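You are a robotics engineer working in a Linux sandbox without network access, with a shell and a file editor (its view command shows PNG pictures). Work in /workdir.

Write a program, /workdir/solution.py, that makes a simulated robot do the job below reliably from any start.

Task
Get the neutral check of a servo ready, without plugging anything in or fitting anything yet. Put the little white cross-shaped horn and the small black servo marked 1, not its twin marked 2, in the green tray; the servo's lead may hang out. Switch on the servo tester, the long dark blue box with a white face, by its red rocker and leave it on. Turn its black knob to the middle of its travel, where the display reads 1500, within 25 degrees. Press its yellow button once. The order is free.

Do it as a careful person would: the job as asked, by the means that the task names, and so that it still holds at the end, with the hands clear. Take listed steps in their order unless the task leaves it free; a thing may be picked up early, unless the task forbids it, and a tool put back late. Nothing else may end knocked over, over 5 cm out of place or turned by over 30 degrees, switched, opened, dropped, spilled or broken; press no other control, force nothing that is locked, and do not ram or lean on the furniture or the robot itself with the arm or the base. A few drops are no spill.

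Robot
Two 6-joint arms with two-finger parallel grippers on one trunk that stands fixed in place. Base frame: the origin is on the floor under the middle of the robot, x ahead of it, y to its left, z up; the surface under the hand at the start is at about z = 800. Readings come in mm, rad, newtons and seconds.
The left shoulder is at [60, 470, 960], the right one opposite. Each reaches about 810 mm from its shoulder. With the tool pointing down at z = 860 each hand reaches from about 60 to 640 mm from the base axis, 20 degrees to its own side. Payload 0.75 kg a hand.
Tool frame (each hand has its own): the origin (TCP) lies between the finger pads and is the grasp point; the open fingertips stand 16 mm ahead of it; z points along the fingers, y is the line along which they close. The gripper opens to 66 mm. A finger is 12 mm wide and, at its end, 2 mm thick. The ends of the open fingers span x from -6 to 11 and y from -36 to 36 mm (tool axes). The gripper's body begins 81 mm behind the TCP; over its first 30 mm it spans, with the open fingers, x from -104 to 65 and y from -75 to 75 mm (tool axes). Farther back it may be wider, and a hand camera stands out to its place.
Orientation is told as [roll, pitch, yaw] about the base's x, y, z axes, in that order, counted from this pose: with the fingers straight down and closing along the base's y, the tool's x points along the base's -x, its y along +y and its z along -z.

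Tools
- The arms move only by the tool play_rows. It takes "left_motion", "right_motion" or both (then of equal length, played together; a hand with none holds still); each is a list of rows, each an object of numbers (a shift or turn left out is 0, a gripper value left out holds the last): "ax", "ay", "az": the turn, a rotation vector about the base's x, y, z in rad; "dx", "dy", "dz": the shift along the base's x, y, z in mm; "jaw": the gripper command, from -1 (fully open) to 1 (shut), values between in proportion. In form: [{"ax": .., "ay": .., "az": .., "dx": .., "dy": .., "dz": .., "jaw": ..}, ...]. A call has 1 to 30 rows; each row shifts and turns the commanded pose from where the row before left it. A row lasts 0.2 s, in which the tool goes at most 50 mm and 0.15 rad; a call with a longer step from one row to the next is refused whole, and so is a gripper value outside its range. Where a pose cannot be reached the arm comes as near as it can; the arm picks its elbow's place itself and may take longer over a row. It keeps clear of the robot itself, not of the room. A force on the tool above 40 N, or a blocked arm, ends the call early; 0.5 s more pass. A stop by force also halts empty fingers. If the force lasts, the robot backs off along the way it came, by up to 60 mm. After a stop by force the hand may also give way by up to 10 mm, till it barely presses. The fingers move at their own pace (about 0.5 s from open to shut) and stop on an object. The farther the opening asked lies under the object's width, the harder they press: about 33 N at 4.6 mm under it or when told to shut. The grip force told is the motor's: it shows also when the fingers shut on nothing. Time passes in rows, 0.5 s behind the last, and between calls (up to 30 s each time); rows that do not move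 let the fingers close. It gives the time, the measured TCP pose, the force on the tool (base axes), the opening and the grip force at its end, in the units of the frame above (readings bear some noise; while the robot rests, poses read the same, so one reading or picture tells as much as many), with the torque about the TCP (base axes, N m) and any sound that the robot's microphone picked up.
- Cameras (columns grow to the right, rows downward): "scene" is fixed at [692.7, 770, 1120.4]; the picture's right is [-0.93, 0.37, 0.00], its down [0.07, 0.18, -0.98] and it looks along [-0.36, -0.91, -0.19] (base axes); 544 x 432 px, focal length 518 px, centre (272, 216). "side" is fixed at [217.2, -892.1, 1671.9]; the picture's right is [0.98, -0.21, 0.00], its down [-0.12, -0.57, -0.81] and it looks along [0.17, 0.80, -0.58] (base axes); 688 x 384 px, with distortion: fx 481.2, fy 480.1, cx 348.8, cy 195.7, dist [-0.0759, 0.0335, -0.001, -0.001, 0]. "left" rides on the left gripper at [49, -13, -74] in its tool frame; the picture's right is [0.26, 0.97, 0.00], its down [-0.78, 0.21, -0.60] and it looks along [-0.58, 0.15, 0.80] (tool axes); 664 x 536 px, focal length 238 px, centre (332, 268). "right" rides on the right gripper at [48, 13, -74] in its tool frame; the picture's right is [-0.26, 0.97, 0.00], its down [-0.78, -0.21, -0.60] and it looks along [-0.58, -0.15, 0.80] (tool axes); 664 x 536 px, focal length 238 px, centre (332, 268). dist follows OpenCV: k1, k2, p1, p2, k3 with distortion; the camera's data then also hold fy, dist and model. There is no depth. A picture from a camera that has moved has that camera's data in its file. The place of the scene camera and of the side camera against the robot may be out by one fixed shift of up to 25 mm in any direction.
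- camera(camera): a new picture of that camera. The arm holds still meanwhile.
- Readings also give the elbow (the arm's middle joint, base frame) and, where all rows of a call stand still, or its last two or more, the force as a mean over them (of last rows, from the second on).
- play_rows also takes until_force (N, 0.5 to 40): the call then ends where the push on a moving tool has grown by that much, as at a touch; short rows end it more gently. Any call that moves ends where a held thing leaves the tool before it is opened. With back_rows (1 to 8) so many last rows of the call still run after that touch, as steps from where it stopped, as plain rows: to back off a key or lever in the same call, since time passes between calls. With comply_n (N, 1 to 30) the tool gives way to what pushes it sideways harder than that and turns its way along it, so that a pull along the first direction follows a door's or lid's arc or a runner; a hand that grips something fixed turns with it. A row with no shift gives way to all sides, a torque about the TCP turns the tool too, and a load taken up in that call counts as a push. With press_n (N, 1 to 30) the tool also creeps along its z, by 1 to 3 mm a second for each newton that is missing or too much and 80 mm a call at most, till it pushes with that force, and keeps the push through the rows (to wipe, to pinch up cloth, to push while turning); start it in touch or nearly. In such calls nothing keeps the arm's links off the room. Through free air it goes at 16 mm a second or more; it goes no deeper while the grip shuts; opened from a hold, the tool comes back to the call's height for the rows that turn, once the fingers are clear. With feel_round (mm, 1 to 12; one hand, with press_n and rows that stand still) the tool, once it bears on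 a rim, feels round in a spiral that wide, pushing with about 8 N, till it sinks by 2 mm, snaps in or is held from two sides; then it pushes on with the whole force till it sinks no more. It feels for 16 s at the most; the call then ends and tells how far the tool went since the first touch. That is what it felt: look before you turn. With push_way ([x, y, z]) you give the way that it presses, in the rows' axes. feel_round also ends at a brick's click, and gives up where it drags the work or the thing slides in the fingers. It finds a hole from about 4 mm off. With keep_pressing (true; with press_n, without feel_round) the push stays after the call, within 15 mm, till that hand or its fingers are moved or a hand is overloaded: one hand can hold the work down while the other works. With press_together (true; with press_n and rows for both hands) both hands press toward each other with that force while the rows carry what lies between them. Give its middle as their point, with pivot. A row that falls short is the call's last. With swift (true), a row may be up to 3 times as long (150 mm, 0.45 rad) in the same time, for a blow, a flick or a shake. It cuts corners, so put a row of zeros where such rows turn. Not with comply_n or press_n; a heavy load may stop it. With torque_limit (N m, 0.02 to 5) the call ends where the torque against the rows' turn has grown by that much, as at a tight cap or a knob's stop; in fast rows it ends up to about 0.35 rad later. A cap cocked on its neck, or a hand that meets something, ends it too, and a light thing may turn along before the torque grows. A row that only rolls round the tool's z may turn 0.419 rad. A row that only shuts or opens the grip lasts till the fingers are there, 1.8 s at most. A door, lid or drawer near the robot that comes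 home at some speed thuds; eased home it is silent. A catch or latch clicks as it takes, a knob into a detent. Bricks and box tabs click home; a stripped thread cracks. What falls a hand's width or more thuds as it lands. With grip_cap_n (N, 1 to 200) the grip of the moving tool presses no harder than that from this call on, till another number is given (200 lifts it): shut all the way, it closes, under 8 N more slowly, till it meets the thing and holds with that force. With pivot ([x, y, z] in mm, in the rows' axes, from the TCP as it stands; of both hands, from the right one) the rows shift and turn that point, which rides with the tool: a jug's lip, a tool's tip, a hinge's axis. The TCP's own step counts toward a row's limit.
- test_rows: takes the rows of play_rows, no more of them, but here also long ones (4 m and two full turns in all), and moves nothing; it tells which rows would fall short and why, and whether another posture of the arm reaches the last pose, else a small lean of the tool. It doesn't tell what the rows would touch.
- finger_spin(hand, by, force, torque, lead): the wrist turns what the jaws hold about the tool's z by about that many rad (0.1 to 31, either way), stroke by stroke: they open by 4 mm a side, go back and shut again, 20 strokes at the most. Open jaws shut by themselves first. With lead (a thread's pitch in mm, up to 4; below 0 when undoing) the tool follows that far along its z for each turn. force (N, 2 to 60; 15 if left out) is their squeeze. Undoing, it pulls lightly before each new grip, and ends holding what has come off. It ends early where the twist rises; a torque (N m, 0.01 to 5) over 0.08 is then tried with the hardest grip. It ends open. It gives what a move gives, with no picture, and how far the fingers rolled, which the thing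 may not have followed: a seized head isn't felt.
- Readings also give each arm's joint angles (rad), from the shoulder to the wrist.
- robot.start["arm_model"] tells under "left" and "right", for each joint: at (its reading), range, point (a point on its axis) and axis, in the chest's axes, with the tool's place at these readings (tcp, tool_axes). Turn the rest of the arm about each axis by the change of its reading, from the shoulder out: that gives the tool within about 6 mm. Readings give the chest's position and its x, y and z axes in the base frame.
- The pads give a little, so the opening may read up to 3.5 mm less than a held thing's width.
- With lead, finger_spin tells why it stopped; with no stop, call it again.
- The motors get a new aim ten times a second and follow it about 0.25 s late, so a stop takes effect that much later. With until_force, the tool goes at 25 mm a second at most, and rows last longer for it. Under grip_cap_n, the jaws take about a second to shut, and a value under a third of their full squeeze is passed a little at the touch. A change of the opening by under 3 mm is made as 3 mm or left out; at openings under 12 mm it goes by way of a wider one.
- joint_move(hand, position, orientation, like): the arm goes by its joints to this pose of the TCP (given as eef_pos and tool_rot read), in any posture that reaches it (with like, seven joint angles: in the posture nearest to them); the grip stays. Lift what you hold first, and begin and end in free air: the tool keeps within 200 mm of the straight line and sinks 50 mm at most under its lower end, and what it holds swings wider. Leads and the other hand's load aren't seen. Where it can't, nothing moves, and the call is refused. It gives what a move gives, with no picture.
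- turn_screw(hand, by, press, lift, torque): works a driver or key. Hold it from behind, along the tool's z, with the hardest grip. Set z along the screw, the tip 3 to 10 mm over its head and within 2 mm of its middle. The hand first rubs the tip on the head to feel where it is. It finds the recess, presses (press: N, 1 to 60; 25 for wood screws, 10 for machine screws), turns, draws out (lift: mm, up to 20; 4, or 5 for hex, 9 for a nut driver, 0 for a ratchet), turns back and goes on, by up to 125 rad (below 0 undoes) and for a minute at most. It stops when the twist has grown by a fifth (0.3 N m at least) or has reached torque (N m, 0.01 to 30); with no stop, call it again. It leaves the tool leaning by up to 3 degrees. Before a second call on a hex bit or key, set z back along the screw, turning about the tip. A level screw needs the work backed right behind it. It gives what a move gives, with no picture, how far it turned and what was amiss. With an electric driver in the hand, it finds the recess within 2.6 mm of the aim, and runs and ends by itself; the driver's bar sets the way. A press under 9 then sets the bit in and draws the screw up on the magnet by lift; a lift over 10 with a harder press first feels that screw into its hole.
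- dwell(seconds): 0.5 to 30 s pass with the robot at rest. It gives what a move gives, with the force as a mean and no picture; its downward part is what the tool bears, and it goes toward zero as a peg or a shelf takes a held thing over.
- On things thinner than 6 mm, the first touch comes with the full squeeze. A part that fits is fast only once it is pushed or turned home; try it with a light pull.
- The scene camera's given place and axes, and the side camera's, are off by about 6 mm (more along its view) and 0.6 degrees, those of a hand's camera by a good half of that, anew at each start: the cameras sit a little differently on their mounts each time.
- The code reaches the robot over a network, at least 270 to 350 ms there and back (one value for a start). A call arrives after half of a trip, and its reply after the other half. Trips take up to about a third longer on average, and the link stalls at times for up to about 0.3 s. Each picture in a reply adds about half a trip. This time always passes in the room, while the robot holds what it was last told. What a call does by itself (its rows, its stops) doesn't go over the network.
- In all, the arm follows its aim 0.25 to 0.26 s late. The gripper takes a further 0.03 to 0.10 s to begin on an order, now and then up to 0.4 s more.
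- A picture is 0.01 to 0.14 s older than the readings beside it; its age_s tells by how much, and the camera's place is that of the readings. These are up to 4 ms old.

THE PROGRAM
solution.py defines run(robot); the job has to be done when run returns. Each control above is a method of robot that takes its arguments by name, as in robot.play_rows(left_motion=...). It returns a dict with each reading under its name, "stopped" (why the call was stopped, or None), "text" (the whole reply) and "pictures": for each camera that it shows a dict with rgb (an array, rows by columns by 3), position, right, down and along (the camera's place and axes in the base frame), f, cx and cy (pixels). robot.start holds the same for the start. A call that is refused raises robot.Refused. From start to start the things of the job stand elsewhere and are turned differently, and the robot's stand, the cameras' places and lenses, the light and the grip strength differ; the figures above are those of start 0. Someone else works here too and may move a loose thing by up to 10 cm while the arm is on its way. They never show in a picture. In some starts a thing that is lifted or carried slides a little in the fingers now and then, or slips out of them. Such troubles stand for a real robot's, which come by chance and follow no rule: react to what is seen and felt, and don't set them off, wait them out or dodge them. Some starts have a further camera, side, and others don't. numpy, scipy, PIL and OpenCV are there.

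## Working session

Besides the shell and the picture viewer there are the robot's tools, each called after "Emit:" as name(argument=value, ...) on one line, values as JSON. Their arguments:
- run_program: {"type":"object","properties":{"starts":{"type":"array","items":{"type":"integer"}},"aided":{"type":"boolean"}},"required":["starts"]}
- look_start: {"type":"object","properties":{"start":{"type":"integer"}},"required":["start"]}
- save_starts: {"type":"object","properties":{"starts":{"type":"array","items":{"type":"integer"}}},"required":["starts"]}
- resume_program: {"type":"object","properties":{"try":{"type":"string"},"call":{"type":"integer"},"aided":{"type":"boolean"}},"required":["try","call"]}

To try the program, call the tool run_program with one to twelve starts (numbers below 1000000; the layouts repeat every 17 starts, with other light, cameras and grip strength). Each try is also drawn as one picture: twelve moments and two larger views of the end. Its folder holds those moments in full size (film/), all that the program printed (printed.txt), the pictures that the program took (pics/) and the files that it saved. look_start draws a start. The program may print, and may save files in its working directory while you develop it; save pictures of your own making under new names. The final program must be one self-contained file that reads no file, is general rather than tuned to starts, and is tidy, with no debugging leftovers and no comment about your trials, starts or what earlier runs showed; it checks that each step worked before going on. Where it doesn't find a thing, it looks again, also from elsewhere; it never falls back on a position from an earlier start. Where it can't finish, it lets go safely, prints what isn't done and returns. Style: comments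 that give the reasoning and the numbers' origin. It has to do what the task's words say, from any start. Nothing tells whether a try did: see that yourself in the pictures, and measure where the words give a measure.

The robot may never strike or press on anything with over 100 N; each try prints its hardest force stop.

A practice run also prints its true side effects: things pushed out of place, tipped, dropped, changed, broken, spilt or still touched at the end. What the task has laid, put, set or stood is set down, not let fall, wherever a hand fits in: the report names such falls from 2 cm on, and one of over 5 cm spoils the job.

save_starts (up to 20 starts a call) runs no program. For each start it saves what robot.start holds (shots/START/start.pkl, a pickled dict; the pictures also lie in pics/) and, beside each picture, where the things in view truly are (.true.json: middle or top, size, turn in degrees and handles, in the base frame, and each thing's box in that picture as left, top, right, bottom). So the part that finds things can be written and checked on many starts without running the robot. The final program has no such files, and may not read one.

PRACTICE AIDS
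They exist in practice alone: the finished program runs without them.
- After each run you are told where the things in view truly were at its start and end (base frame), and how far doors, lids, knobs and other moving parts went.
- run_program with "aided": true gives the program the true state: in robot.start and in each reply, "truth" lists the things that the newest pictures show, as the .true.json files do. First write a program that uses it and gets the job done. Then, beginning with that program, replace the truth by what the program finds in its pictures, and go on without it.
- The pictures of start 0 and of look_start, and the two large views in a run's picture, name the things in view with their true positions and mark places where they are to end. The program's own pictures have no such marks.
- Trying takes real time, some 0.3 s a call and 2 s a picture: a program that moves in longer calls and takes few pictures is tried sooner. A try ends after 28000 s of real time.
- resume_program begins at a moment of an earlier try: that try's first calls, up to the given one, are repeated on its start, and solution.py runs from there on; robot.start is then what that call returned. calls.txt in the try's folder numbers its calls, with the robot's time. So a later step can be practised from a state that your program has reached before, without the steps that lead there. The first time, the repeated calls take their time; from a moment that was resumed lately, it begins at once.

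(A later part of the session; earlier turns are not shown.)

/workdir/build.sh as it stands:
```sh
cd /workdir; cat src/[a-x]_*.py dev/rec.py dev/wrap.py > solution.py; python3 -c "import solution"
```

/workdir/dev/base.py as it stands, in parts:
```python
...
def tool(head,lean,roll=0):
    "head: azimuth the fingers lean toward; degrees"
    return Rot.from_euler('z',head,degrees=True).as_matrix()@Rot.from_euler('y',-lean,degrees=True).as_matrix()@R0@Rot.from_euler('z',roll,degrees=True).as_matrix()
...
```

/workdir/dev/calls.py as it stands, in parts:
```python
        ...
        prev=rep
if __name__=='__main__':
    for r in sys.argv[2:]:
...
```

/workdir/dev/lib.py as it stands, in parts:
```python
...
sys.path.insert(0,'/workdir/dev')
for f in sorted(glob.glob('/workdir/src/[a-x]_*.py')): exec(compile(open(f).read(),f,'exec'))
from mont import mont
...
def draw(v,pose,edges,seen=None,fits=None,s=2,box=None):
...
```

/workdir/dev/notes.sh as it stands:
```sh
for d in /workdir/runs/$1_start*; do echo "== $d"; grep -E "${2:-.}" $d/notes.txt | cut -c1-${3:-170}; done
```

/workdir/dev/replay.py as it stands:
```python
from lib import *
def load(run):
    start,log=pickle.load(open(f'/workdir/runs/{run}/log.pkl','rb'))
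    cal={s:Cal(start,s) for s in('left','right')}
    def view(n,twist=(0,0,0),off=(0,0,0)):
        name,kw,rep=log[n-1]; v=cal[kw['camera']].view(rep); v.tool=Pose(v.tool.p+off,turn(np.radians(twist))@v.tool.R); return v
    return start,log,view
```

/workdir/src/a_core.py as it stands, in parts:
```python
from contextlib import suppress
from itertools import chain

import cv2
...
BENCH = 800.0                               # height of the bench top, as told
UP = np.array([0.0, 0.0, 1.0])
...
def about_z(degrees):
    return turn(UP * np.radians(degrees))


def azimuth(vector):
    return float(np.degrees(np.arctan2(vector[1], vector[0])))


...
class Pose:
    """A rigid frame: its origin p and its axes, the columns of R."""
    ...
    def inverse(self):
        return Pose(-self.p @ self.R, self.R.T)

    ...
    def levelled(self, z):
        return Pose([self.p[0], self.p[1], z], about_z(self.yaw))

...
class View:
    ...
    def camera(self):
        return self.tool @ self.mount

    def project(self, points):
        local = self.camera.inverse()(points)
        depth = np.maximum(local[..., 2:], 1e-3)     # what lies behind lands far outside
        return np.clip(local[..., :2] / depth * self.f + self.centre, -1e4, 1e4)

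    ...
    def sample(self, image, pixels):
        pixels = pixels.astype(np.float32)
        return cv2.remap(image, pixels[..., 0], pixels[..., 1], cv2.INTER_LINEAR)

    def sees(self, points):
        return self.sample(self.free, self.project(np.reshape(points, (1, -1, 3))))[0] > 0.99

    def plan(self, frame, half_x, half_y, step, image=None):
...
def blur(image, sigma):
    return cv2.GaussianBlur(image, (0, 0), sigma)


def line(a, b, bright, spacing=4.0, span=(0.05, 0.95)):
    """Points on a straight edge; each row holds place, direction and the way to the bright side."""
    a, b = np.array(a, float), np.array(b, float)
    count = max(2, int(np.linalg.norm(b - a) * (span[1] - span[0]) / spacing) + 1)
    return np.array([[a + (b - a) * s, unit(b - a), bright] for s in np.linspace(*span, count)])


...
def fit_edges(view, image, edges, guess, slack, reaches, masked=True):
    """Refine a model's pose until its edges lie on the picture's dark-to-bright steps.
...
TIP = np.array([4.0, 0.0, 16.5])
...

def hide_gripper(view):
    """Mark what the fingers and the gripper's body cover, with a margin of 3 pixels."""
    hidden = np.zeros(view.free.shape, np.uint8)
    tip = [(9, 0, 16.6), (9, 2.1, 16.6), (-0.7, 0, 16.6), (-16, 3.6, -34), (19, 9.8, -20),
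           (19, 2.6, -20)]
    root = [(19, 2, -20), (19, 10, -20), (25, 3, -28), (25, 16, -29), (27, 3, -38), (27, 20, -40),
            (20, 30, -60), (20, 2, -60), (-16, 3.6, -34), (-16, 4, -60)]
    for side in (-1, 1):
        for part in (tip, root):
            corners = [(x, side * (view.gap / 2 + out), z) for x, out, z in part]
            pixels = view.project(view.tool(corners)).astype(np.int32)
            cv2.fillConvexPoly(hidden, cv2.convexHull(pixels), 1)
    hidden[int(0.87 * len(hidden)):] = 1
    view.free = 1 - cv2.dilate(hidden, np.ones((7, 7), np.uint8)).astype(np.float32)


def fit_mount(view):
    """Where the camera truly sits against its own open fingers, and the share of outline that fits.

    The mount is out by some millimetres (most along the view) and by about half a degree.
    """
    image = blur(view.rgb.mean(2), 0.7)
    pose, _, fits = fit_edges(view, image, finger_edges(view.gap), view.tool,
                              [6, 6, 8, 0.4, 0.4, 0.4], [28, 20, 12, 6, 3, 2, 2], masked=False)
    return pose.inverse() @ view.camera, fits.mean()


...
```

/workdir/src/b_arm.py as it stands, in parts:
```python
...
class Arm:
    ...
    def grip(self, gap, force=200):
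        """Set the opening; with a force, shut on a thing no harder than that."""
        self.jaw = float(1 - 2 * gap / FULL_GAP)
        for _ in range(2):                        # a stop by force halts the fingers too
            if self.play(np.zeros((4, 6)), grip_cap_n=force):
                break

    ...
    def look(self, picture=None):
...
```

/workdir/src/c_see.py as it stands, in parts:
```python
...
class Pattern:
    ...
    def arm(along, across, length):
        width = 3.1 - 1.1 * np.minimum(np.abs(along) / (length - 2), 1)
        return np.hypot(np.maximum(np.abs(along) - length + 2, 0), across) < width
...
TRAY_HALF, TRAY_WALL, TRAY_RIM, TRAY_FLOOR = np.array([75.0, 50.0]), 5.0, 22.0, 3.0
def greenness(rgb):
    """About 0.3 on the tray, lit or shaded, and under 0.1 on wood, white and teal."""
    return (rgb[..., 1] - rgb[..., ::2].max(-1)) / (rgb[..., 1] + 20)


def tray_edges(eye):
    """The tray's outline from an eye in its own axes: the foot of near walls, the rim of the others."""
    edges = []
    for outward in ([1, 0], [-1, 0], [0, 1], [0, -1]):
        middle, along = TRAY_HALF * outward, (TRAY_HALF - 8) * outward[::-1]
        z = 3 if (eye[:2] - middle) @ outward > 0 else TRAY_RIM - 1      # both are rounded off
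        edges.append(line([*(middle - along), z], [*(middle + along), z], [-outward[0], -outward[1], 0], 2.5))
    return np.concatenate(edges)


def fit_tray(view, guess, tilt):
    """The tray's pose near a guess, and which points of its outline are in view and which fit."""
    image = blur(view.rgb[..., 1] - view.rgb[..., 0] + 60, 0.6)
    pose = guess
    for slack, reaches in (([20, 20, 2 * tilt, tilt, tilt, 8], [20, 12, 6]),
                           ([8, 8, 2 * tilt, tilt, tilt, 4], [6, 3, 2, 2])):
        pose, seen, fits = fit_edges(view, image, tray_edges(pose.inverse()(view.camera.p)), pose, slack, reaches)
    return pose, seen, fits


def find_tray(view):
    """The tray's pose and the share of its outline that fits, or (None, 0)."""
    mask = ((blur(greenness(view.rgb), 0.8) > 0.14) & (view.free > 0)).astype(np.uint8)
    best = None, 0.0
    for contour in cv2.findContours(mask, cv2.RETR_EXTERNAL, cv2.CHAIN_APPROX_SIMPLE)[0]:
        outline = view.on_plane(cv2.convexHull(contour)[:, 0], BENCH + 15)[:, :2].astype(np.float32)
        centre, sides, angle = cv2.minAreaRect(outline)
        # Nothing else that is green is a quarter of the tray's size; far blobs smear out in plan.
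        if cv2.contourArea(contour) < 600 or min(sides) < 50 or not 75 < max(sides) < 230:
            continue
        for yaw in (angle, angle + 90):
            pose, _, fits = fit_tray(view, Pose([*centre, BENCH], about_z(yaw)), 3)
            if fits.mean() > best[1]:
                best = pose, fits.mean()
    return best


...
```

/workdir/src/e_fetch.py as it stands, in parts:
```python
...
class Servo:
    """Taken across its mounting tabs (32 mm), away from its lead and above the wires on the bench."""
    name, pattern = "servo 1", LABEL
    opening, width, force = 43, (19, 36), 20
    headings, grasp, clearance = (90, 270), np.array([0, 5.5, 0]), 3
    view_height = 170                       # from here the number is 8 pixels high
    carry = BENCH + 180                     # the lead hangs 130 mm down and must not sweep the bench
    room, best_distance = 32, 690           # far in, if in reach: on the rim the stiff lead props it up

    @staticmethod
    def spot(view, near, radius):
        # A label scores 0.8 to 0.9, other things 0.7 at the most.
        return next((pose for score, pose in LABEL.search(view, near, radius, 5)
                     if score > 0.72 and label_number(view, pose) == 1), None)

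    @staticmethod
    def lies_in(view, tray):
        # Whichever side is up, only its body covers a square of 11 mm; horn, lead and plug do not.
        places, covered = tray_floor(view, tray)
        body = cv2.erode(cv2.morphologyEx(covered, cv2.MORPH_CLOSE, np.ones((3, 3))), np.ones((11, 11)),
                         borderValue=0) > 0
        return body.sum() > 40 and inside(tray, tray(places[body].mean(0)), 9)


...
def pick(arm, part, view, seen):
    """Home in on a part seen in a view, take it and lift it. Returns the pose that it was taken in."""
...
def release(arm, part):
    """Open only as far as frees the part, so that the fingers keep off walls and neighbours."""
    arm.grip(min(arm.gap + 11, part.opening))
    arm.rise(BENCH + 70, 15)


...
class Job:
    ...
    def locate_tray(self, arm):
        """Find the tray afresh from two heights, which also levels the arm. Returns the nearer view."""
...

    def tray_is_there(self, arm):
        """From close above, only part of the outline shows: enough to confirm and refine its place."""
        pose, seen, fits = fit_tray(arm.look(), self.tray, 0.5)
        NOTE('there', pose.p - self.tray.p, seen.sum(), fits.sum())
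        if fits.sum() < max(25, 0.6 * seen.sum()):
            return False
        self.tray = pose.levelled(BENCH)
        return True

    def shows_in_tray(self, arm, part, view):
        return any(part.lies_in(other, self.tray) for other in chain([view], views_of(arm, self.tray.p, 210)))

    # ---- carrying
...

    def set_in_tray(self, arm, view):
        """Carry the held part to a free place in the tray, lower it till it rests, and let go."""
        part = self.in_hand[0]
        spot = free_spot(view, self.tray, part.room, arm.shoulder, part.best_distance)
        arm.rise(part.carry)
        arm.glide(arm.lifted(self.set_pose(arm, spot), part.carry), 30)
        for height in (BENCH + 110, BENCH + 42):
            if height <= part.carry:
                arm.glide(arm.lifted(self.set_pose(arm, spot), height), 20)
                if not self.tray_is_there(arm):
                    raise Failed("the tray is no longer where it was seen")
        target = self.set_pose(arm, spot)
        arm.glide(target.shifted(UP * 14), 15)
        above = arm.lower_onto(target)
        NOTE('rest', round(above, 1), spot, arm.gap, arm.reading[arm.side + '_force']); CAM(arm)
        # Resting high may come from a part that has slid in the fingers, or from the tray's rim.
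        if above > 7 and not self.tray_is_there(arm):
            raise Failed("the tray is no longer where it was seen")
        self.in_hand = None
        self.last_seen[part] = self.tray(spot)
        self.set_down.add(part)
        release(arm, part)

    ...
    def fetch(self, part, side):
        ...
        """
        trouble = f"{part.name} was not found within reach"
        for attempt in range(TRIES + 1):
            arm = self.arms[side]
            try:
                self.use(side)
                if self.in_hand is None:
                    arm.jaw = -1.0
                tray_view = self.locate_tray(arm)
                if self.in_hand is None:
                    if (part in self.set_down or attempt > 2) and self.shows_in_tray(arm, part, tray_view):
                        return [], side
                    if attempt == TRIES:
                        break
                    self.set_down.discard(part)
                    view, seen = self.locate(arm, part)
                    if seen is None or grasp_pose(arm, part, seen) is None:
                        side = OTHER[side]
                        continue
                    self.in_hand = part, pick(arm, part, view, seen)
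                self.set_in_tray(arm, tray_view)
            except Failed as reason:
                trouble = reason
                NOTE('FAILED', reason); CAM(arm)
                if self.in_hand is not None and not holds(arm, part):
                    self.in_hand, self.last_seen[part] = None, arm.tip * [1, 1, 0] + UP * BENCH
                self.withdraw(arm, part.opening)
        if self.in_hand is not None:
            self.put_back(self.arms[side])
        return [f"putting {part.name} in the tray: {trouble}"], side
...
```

View /tmp/a.png

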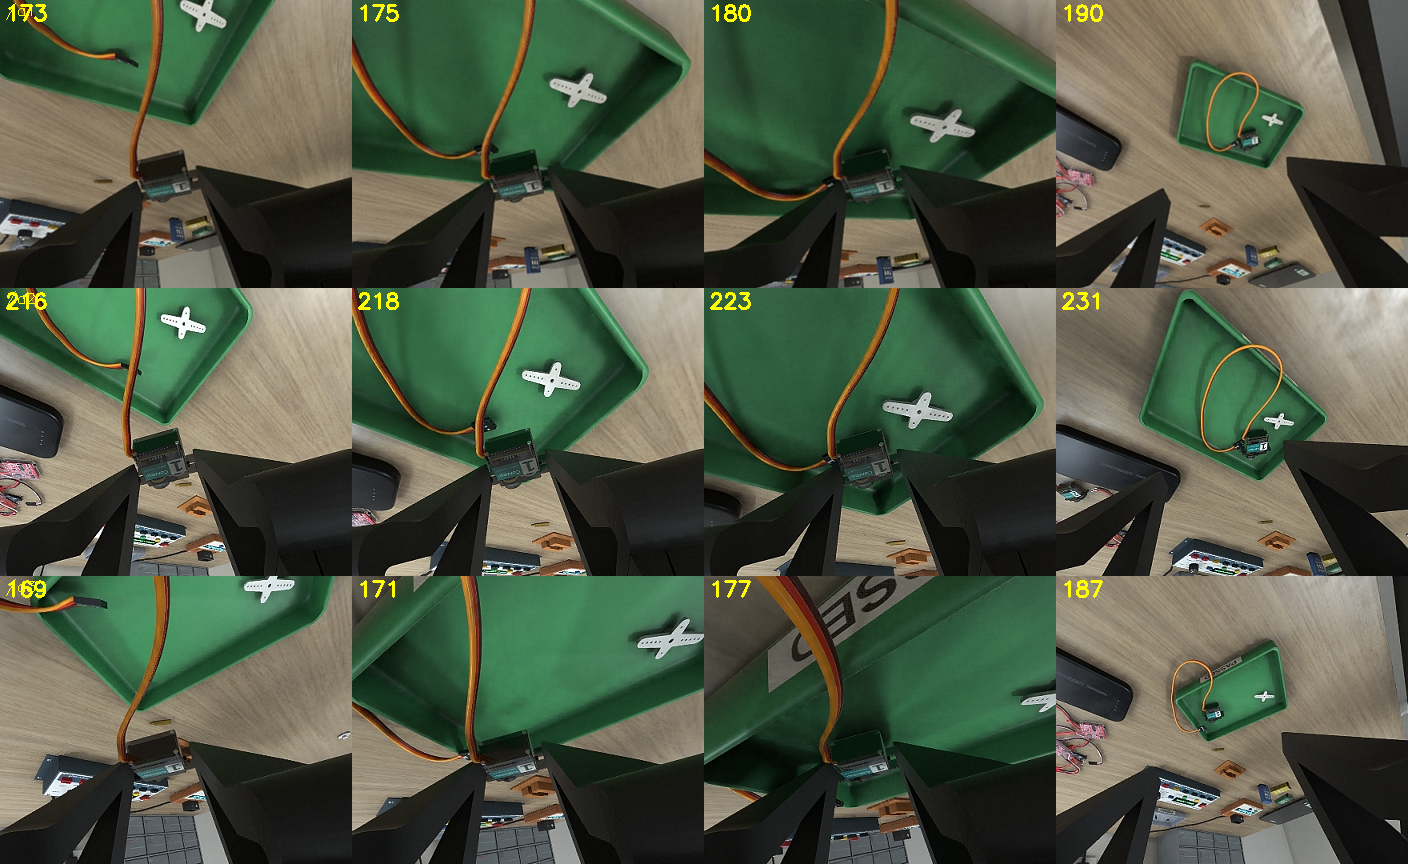

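```bash
cd /workdir/dev; cat > t20.py <<'E'
from replay import *
import re
def cases():
    for d in sorted(glob.glob('/workdir/runs/01[2-9]_start*'))+['/workdir/runs/009_start53']:
        run=os.path.basename(d); start,log,view=load(run); cur=None
        for l in open(d+'/notes.txt'):
            nums=lambda s:np.array([float(x) for x in re.findall(r'-?\d+\.?\d*',s)])
            if ' tray ' in l and 'FAILED' not in l:
                x=nums(l); cur=(Pose(x[1:4],about_z(x[4])),x[6:9],x[9:12])
            if ' there ' in l:
                n=int(nums(l)[0]); v=view(n,cur[1],cur[2]); yield run,n,v,cur[0]
def sides_of(eye):
    return np.repeat(np.arange(4),[len(line([0,0,0],[2*(TRAY_HALF-8)[k],0,0],UP,2.5)) for k in (1,1,0,0)])
if __name__=='__main__':
  ims=[]
  for run,n,v,T in cases():
    image=blur(v.rgb[...,1]-v.rgb[...,0]+60,0.6)
    E=tray_edges(T.inverse()(v.camera.p)); S=sides_of(0)
    pose,seen,fits=fit_edges(v,image,E,T,[6,6,3,1,1,3],[24,14,8,4,2,2])
    print(run,n,round(v.tool(TIP)[2]),'shift',pose.p-T.p,[(int(seen[S==k].sum()),int(fits[S==k].sum())) for k in range(4)])
    if run[-2:] in('73','74','76'): ims.append(draw(v,pose,E,seen,fits,1)[:380,60:600])
  cv2.imwrite('/tmp/a.png',np.vstack([np.hstack(ims[i:i+3]) for i in range(0,9,3)]))
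E
python3 t20.py
```

```text
012_start71 112 842 shift [ 0.72  0.01 -0.84] [(31, 31), (15, 15), (16, 16), (5, 5)]
012_start71 166 912 shift [-1.53  2.31 -2.42] [(31, 31), (14, 14), (0, 0), (49, 48)]
012_start71 168 846 shift [ 0.17  2.29 -2.36] [(30, 30), (17, 17), (7, 4), (46, 32)]
012_start72 119 844 shift [0.19 1.14 0.64] [(31, 31), (13, 13), (12, 12), (11, 11)]
012_start72 173 910 shift [-2.93  2.    0.96] [(31, 31), (10, 10), (0, 0), (49, 48)]
012_start72 175 840 shift [-2.93  3.09  0.86] [(20, 20), (10, 10), (9, 9), (42, 28)]
012_start73 119 847 shift [-1.03  1.45  2.8 ] [(19, 19), (16, 12), (49, 41), (12, 12)]
012_start73 175 918 shift [ 7.68 -2.13  4.66] [(31, 28), (0, 0), (32, 32), (40, 39)]
012_start73 177 852 shift [  0.13 -18.49   4.82] [(19, 8), (0, 0), (33, 33), (42, 37)]
012_start74 167 844 shift [0.09 1.95 2.9 ] [(31, 31), (7, 7), (31, 31), (14, 14)]
012_start74 216 912 shift [-3.39  0.37  2.5 ] [(31, 31), (0, 0), (2, 2), (49, 47)]
012_start74 218 844 shift [-1.76  0.15  1.83] [(20, 20), (0, 0), (14, 14), (40, 37)]
012_start75 118 843 shift [-0.02 -0.97 -2.07] [(31, 31), (0, 0), (29, 29), (15, 15)]
012_start75 171 915 shift [-2.24  0.12  2.66] [(31, 31), (0, 0), (6, 6), (37, 36)]
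012_start75 173 848 shift [ 1.62 -0.    1.98] [(27, 17), (0, 0), (19, 19), (39, 35)]
012_start76 118 844 shift [-0.39  0.17 -1.07] [(31, 31), (16, 16), (4, 4), (18, 18)]
012_start76 169 904 shift [ 2.53 -0.14 -2.97] [(5, 5), (31, 30), (0, 0), (49, 49)]
012_start76 171 839 shift [ 0.32  1.31 -2.51] [(8, 8), (23, 23), (10, 7), (40, 30)]
009_start53 150 845 shift [ 1.82 -0.43  0.08] [(9, 9), (16, 16), (49, 49), (12, 12)]
009_start53 209 913 shift [-0.8  -2.66  3.24] [(31, 17), (0, 0), (48, 48), (36, 36)]
009_start53 211 844 shift [-1.13 -0.72  3.21] [(19, 19), (10, 0), (22, 22), (42, 42)]
```

View /tmp/a.png

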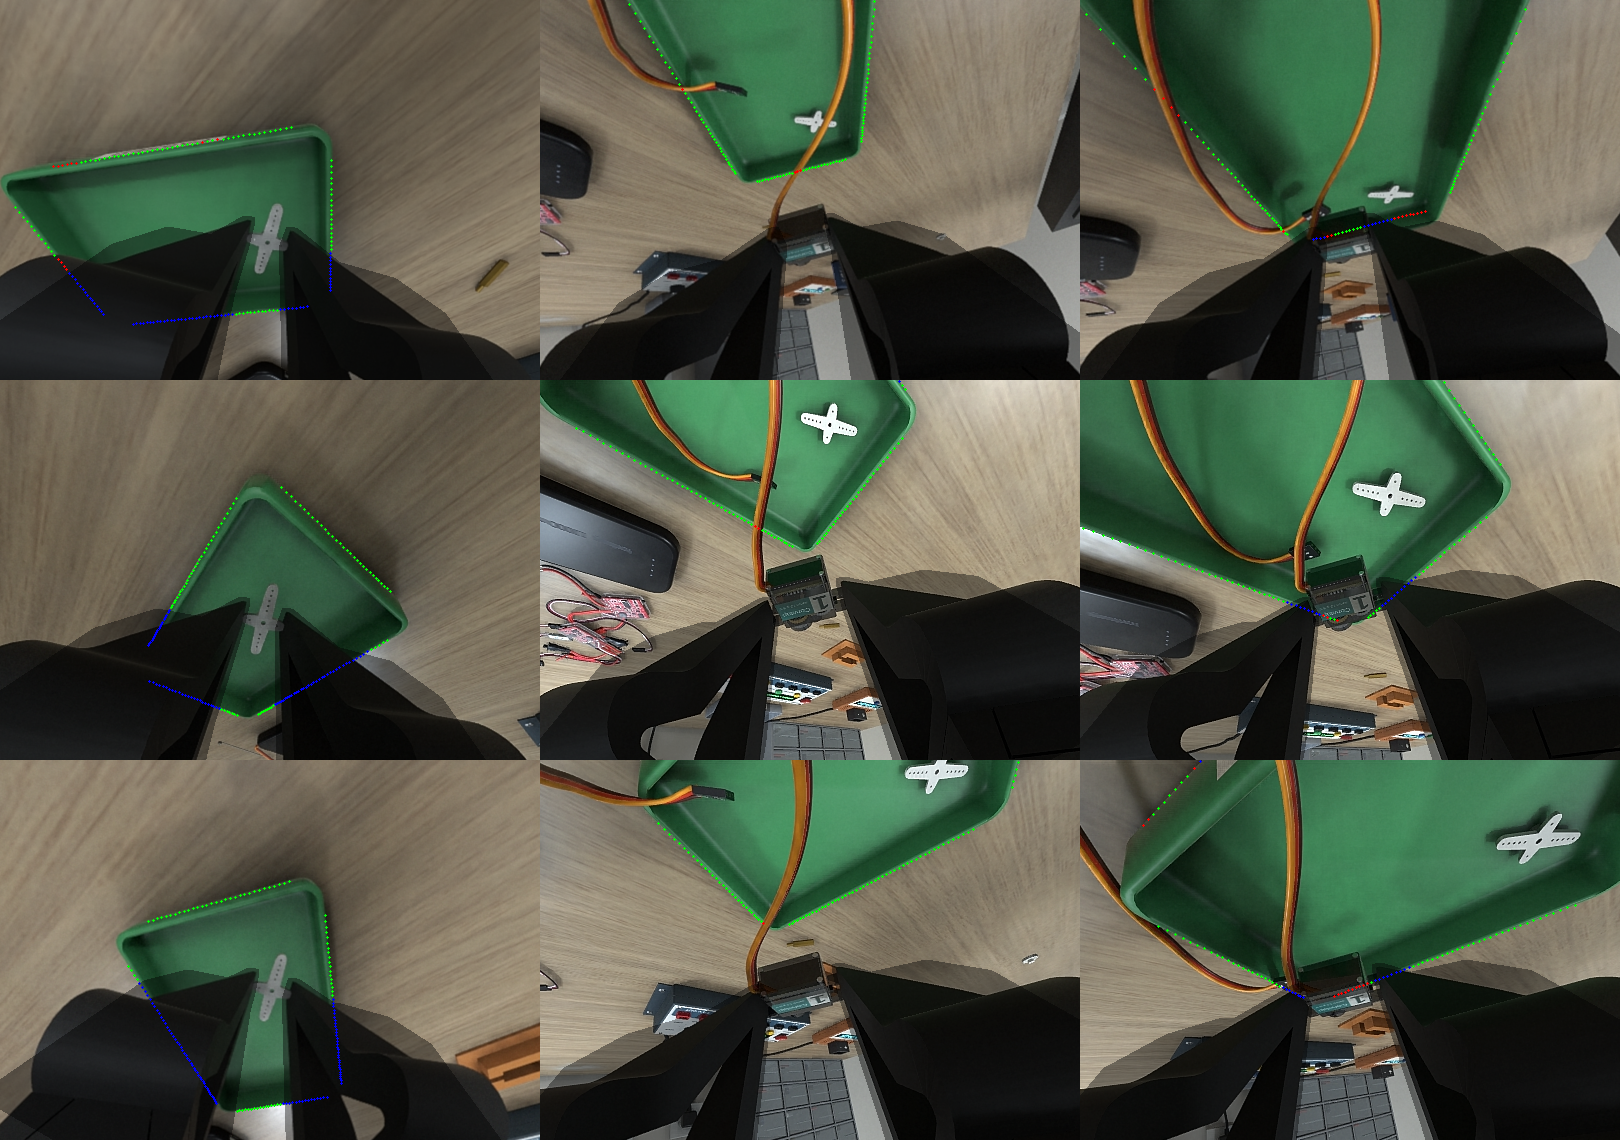

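```bash
cd /workdir/dev; cat > t21.py <<'E'
from t20 import *
from itertools import product
def hide_part(v,h):
    f=-v.tool.R[:,0]; H=about_z(azimuth(f)); tip=v.tool(TIP)
    c=np.array(list(product((-20,20),(-17,17),(-5,h-3))))@H.T+tip
    cv2.fillConvexPoly(v.free,cv2.convexHull(v.project(c).astype(np.int32)),0)
def check(v,image,T):
    E=tray_edges(T.inverse()(v.camera.p)); S=sides_of(0)
    pose,seen,fits=fit_edges(v,image,E,T,[6,6,3,1,1,3],[24,14,8,4,2,2])
    s,f=np.bincount(S,seen),np.bincount(S,fits)
    return pose,(f>=0.5*s-3).all() and f.sum()>25,s,f
bad=[]
for run,n,v,T in cases():
    hide_part(v,4 if v.gap<20 else 12)
    image=blur(v.rgb[...,1]-v.rgb[...,0]+60,0.6)
    P,ok,s,f=check(v,image,T); out=[]
    for r in (10,20,35,60,100):
        e=[]
        for a in range(0,360,30):
            Q,k,_,_=check(v,image,Pose(P.p*[1,1,0]+UP*800+about_z(a+P.yaw)@[r,0,0],about_z(P.yaw)))
            if k: e.append(np.linalg.norm((Q.p-P.p)[:2]))
        out.append(f'{len(e)}:{max(e,default=0):.0f}')
    print(run,n,round(v.tool(TIP)[2]),ok,(P.p-T.p).round(1),s.astype(int),f.astype(int),out)
E
python3 t21.py
```

```text
012_start71 112 842 True [ 0.8  0.  -0.9] [31 15 16  5] [31 15 16  5] ['12:1', '11:20', '3:35', '0:0', '0:0']
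012_start71 166 912 True [-1.5  2.3 -2.4] [31 14  0 49] [31 14  0 48] ['12:0', '10:0', '0:0', '0:0', '0:0']
012_start71 168 846 True [ 0.   2.3 -2.3] [31 17  7 22] [31 17  5 22] ['10:2', '5:13', '0:0', '0:0', '0:0']
012_start72 119 844 True [0.2 1.1 0.6] [31 13 12 11] [31 13 12 11] ['12:0', '8:2', '0:0', '0:0', '0:0']
012_start72 173 910 True [-2.9  2.   1. ] [31 10  0 49] [31 10  0 48] ['12:0', '10:0', '0:0', '0:0', '0:0']
012_start72 175 840 True [-2.8  3.   0.9] [20 10  9 27] [20 10  9 27] ['12:1', '5:9', '0:0', '1:70', '0:0']
012_start73 119 847 True [-1.   1.5  2.8] [19 16 49 12] [19 12 44 12] ['12:0', '3:0', '0:0', '0:0', '0:0']
012_start73 175 918 True [ 7.7 -2.1  4.7] [31  0 32 40] [28  0 32 39] ['11:0', '8:0', '2:35', '0:0', '0:0']
012_start73 177 852 True [ 9.4 -7.1  4.5] [ 0  0 39 40] [ 0  0 39 35] ['9:10', '3:29', '0:0', '0:0', '0:0']
012_start74 167 844 True [0.1 1.9 2.9] [31  7 31 14] [31  7 31 14] ['12:0', '10:1', '3:35', '0:0', '0:0']
012_start74 216 912 True [-3.3  0.4  2.4] [31  0  2 49] [31  0  2 47] ['12:3', '8:4', '0:0', '0:0', '0:0']
012_start74 218 844 True [-1.7  0.4  1.6] [15  0 14 35] [15  0 14 35] ['10:2', '2:1', '0:0', '0:0', '0:0']
012_start75 118 843 True [ 0.  -1.  -2.1] [31  0 29 15] [31  0 29 15] ['12:1', '5:1', '3:35', '0:0', '0:0']
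012_start75 171 915 True [-2.2  0.1  2.7] [31  0  6 37] [31  0  6 36] ['12:0', '5:0', '0:0', '0:0', '0:0']
012_start75 173 848 True [1.6 0.3 1.9] [16  0 19 36] [16  0 19 33] ['11:0', '5:1', '0:0', '0:0', '0:0']
012_start76 118 844 True [-0.4  0.2 -1.1] [31 16  4 17] [31 16  4 17] ['12:0', '9:20', '0:0', '0:0', '0:0']
012_start76 169 904 True [ 2.5 -0.1 -3. ] [ 5 31  0 49] [ 5 30  0 49] ['12:0', '11:8', '0:0', '0:0', '0:0']
012_start76 171 839 True [ 0.3  1.3 -2.5] [ 8 21 10 29] [ 8 21  7 29] ['6:8', '4:14', '0:0', '0:0', '0:0']
009_start53 150 845 True [ 1.8 -0.4  0.1] [ 9 16 49 12] [ 9 16 49 12] ['12:1', '9:1', '2:37', '0:0', '0:0']
009_start53 209 913 True [-1.  -2.8  3.3] [18  0 44 36] [13  0 44 36] ['12:1', '12:2', '3:31', '0:0', '0:0']
009_start53 211 844 False [-0.1 -0.   3.2] [ 0 12 21 42] [ 0  0 21 42] ['5:10', '3:20', '1:35', '1:60', '0:0']
```

```bash
cd /workdir/dev; sed -i 's|image=blur(v.rgb\[...,1\]-v.rgb\[...,0\]+60,0.6)|image=np.clip(blur(greenness(v.rgb),0.8),-0.02,0.2)*400+60|' t21.py; python3 t21.py
```

```text
012_start71 112 842 True [ 0.4  0.2 -0.6] [31 15 16  5] [31 15 16  5] ['12:1', '10:20', '3:35', '0:0', '0:0']
012_start71 166 912 True [-1.5  2.2 -2.1] [31 14  0 49] [31 14  0 46] ['12:0', '10:0', '0:0', '0:0', '0:0']
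012_start71 168 846 True [ 0.2  2.2 -2.2] [30 17  7 23] [30 17  6 23] ['10:1', '7:4', '0:0', '0:0', '0:0']
012_start72 119 844 True [-0.6  1.3  1.3] [31 12 13 11] [31 12 13 11] ['12:0', '8:7', '1:7', '0:0', '0:0']
012_start72 173 910 True [-2.9  1.8  1.5] [31 10  0 49] [31 10  0 46] ['12:0', '9:0', '0:0', '1:56', '0:0']
012_start72 175 840 True [-2.9  2.9  1. ] [20 10  8 27] [20 10  8 27] ['12:0', '8:21', '1:18', '0:0', '0:0']
012_start73 119 847 True [-1.3  1.9  3.5] [19 16 49 13] [19 12 34 13] ['12:0', '5:0', '0:0', '0:0', '0:0']
012_start73 175 918 True [ 7.  -3.1  5.8] [31  0 31 39] [28  0 31 38] ['12:0', '9:0', '2:35', '0:0', '0:0']
012_start73 177 852 True [ 9.4 -7.2  4.8] [ 0  0 39 41] [ 0  0 39 34] ['9:10', '4:20', '0:0', '1:50', '0:0']
012_start74 167 844 True [-0.3  2.   3.3] [31  7 31 14] [31  7 31 14] ['12:0', '10:0', '3:35', '0:0', '0:0']
012_start74 216 912 True [-3.5  0.3  3.3] [31  0  2 49] [31  0  2 46] ['12:3', '7:5', '0:0', '0:0', '0:0']
012_start74 218 844 True [-1.9  0.2  1.9] [15  0 13 35] [15  0 13 35] ['10:2', '2:2', '0:0', '0:0', '0:0']
012_start75 118 843 True [-0.6 -0.1 -1.2] [31  0 29 16] [31  0 29 16] ['12:1', '4:1', '2:35', '0:0', '0:0']
012_start75 171 915 True [-2.5 -0.1  3.6] [31  0  6 37] [31  0  6 35] ['12:0', '9:14', '0:0', '0:0', '0:0']
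012_start75 173 848 True [ 1.5 -0.1  2.2] [16  0 19 36] [16  0 19 33] ['12:0', '5:1', '0:0', '0:0', '0:0']
012_start76 118 844 True [-1.   0.7 -0.4] [31 16  4 19] [31 16  4 19] ['12:0', '8:24', '2:33', '0:0', '0:0']
012_start76 169 904 True [ 2.4 -0.4 -2.4] [ 5 31  0 49] [ 5 30  0 49] ['12:0', '10:7', '0:0', '0:0', '0:0']
012_start76 171 839 True [ 0.3  1.3 -2.4] [ 8 21 10 29] [ 8 21 10 29] ['12:8', '6:25', '1:29', '0:0', '0:0']
009_start53 150 845 True [1.  0.1 0.7] [10 17 49 11] [10 17 49 11] ['12:1', '10:2', '0:0', '0:0', '0:0']
009_start53 209 913 True [-1.8 -4.1  4.6] [18  0 44 36] [14  0 44 36] ['12:2', '12:3', '2:32', '0:0', '0:0']
009_start53 211 844 True [-2.5 -2.   3.6] [ 0  7 22 43] [ 0  6 22 40] ['9:10', '3:20', '1:35', '1:60', '0:0']
```

```bash
cd /workdir && cat > dev/ed.py <<'E'
def sub(f,a,b):
    f='/workdir/src/'+f; s=open(f).read(); assert s.count(a)==1,(f,a,s.count(a)); open(f,'w').write(s.replace(a,b))
def cut(f,a,b,new):
    f='/workdir/src/'+f; s=open(f).read(); assert s.count(a)==1,(f,a,s.count(a)); i=s.index(a); j=s.index(b,i) if b else len(s); open(f,'w').write(s[:i]+new+s[j:])
A,B,C,D,E='a_core.py','b_arm.py','c_see.py','d_tester.py','e_fetch.py'
E
cd dev; python3 - <<'E'
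from ed import *
sub(A,'from itertools import chain\n','from itertools import chain, product\n')
sub(A,'''    def sees(self, points):
        return self.sample(self.free, self.project(np.reshape(points, (1, -1, 3))))[0] > 0.99
''','''    def hide(self, corners):
        """Mark what a convex body covers (corners in the tool frame), with a margin of 3 pixels."""
        hull = cv2.convexHull(self.project(self.tool(corners)).astype(np.int32))
        cv2.fillConvexPoly(self.free, hull, 0)
        cv2.polylines(self.free, [hull], True, 0, 7)
''')
cut(A,'def hide_gripper(view):','def fit_mount','''def hide_gripper(view):
    """Mark what the fingers and, at the picture's foot, the gripper's body cover."""
    tip = [(9, 0, 16.6), (9, 2.1, 16.6), (-0.7, 0, 16.6), (-16, 3.6, -34), (19, 9.8, -20),
           (19, 2.6, -20)]
    root = [(19, 2, -20), (19, 10, -20), (25, 3, -28), (25, 16, -29), (27, 3, -38), (27, 20, -40),
            (20, 30, -60), (20, 2, -60), (-16, 3.6, -34), (-16, 4, -60)]
    for side, part in product((-1, 1), (tip, root)):
        view.hide([(x, side * (view.gap / 2 + out), z) for x, out, z in part])
    view.free[int(0.865 * len(view.free)):] = 0


''')
cut(C,'def fit_tray(view','def find_tray','''def fit_tray(view, guess):
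    """The tray's pose near a rough guess, and the share of its outline that fits."""
    image = blur(view.rgb[..., 1] - view.rgb[..., 0] + 60, 0.6)
    pose = guess
    for slack, reaches in (([20, 20, 6, 3, 3, 8], [20, 12, 6]), ([8, 8, 6, 3, 3, 4], [6, 3, 2, 2])):
        edges = np.concatenate(tray_edges(pose.inverse()(view.camera.p)))
        pose, _, fits = fit_edges(view, image, edges, pose, slack, reaches)
    return pose, fits.mean()


def confirm_tray(view, tray):
    """Its refined pose if every wall in this close view is where it should be, else None."""
    walls = tray_edges(tray.inverse()(view.camera.p))
    # Clipped, the greenness keeps no trace of the shadows inside, which could pass for a wall.
    image = np.clip(blur(greenness(view.rgb), 0.8), -0.02, 0.2) * 400 + 60
    pose, seen, fits = fit_edges(view, image, np.concatenate(walls), tray, [6, 6, 3, 1, 1, 3],
                                 [24, 14, 8, 4, 2, 2])
    wall = np.repeat(range(4), [len(points) for points in walls])
    if fits.sum() > 25 and (np.bincount(wall, fits) >= np.bincount(wall, seen) / 2 - 3).all():
        return pose.levelled(BENCH)
    return None


''')
sub(C,'''[-outward[0], -outward[1], 0], 2.5))
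    return np.concatenate(edges)''','''[-outward[0], -outward[1], 0], 2.5))
    return edges''')
sub(C,'''            pose, _, fits = fit_tray(view, Pose([*centre, BENCH], about_z(yaw)), 3)
            if fits.mean() > best[1]:
                best = pose, fits.mean()
''','''            best = max(best, fit_tray(view, Pose([*centre, BENCH], about_z(yaw))), key=lambda fit: fit[1])
''')
sub(E,'room, best_distance = 32, 690','room, best_distance = 37, 690')
sub(E,'arm.grip(min(arm.gap + 11, part.opening))','arm.grip(arm.gap + 8)')
cut(E,'    def tray_is_there(','    def shows_in_tray','''    def tray_is_there(self, arm):
        """Confirm and refine the tray's place from close above, past the part in the hand."""
        part, taken = self.in_hand
        view = arm.look()
        foot = Pose([*taken(TIP)[:2], BENCH], about_z(azimuth(taken.R[:, 1])))
        view.hide(taken.inverse()(foot(list(product((-17, 17), (-20, 20), (0, part.pattern.height - BENCH))))))
        pose = confirm_tray(view, self.tray)
        NOTE('there', pose and pose.p - self.tray.p)
        self.tray = pose or self.tray
        return pose is not None

''')
sub(E,'''    def set_in_tray(self, arm, view):
        """Carry the held part to a free place in the tray, lower it till it rests, and let go."""
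''','''    def set_in_tray(self, arm, view, sure):
        """Carry the held part to a free place in the tray, lower it till it rests, and let go.

        sure: the tray has just been seen where it was before, so a doubtful close look is overruled.
        """
''')
sub(E,'''                if not self.tray_is_there(arm):
                    raise''','''                if not self.tray_is_there(arm) and not sure:
                    raise''')
sub(E,'''                tray_view = self.locate_tray(arm)
                if self.in_hand is None:
''','''                before, tray_view = self.tray, self.locate_tray(arm)
                sure = self.in_hand is not None and np.linalg.norm(self.tray.p - before.p) < 10
                if self.in_hand is None:
''')
sub(E,'''                    self.in_hand = part, pick(arm, part, view, seen)
                self.set_in_tray(arm, tray_view)
''','''                    over_tray = arm.twist, arm.offset.copy()
                    self.in_hand = part, pick(arm, part, view, seen)
                    arm.twist, arm.offset = over_tray     # the reading's error differs from place to place
                self.set_in_tray(arm, tray_view, sure)
''')
E
grep -n "sees(" ../src/*.py; cd ..; sh build.sh
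```

```text
(no output)
```

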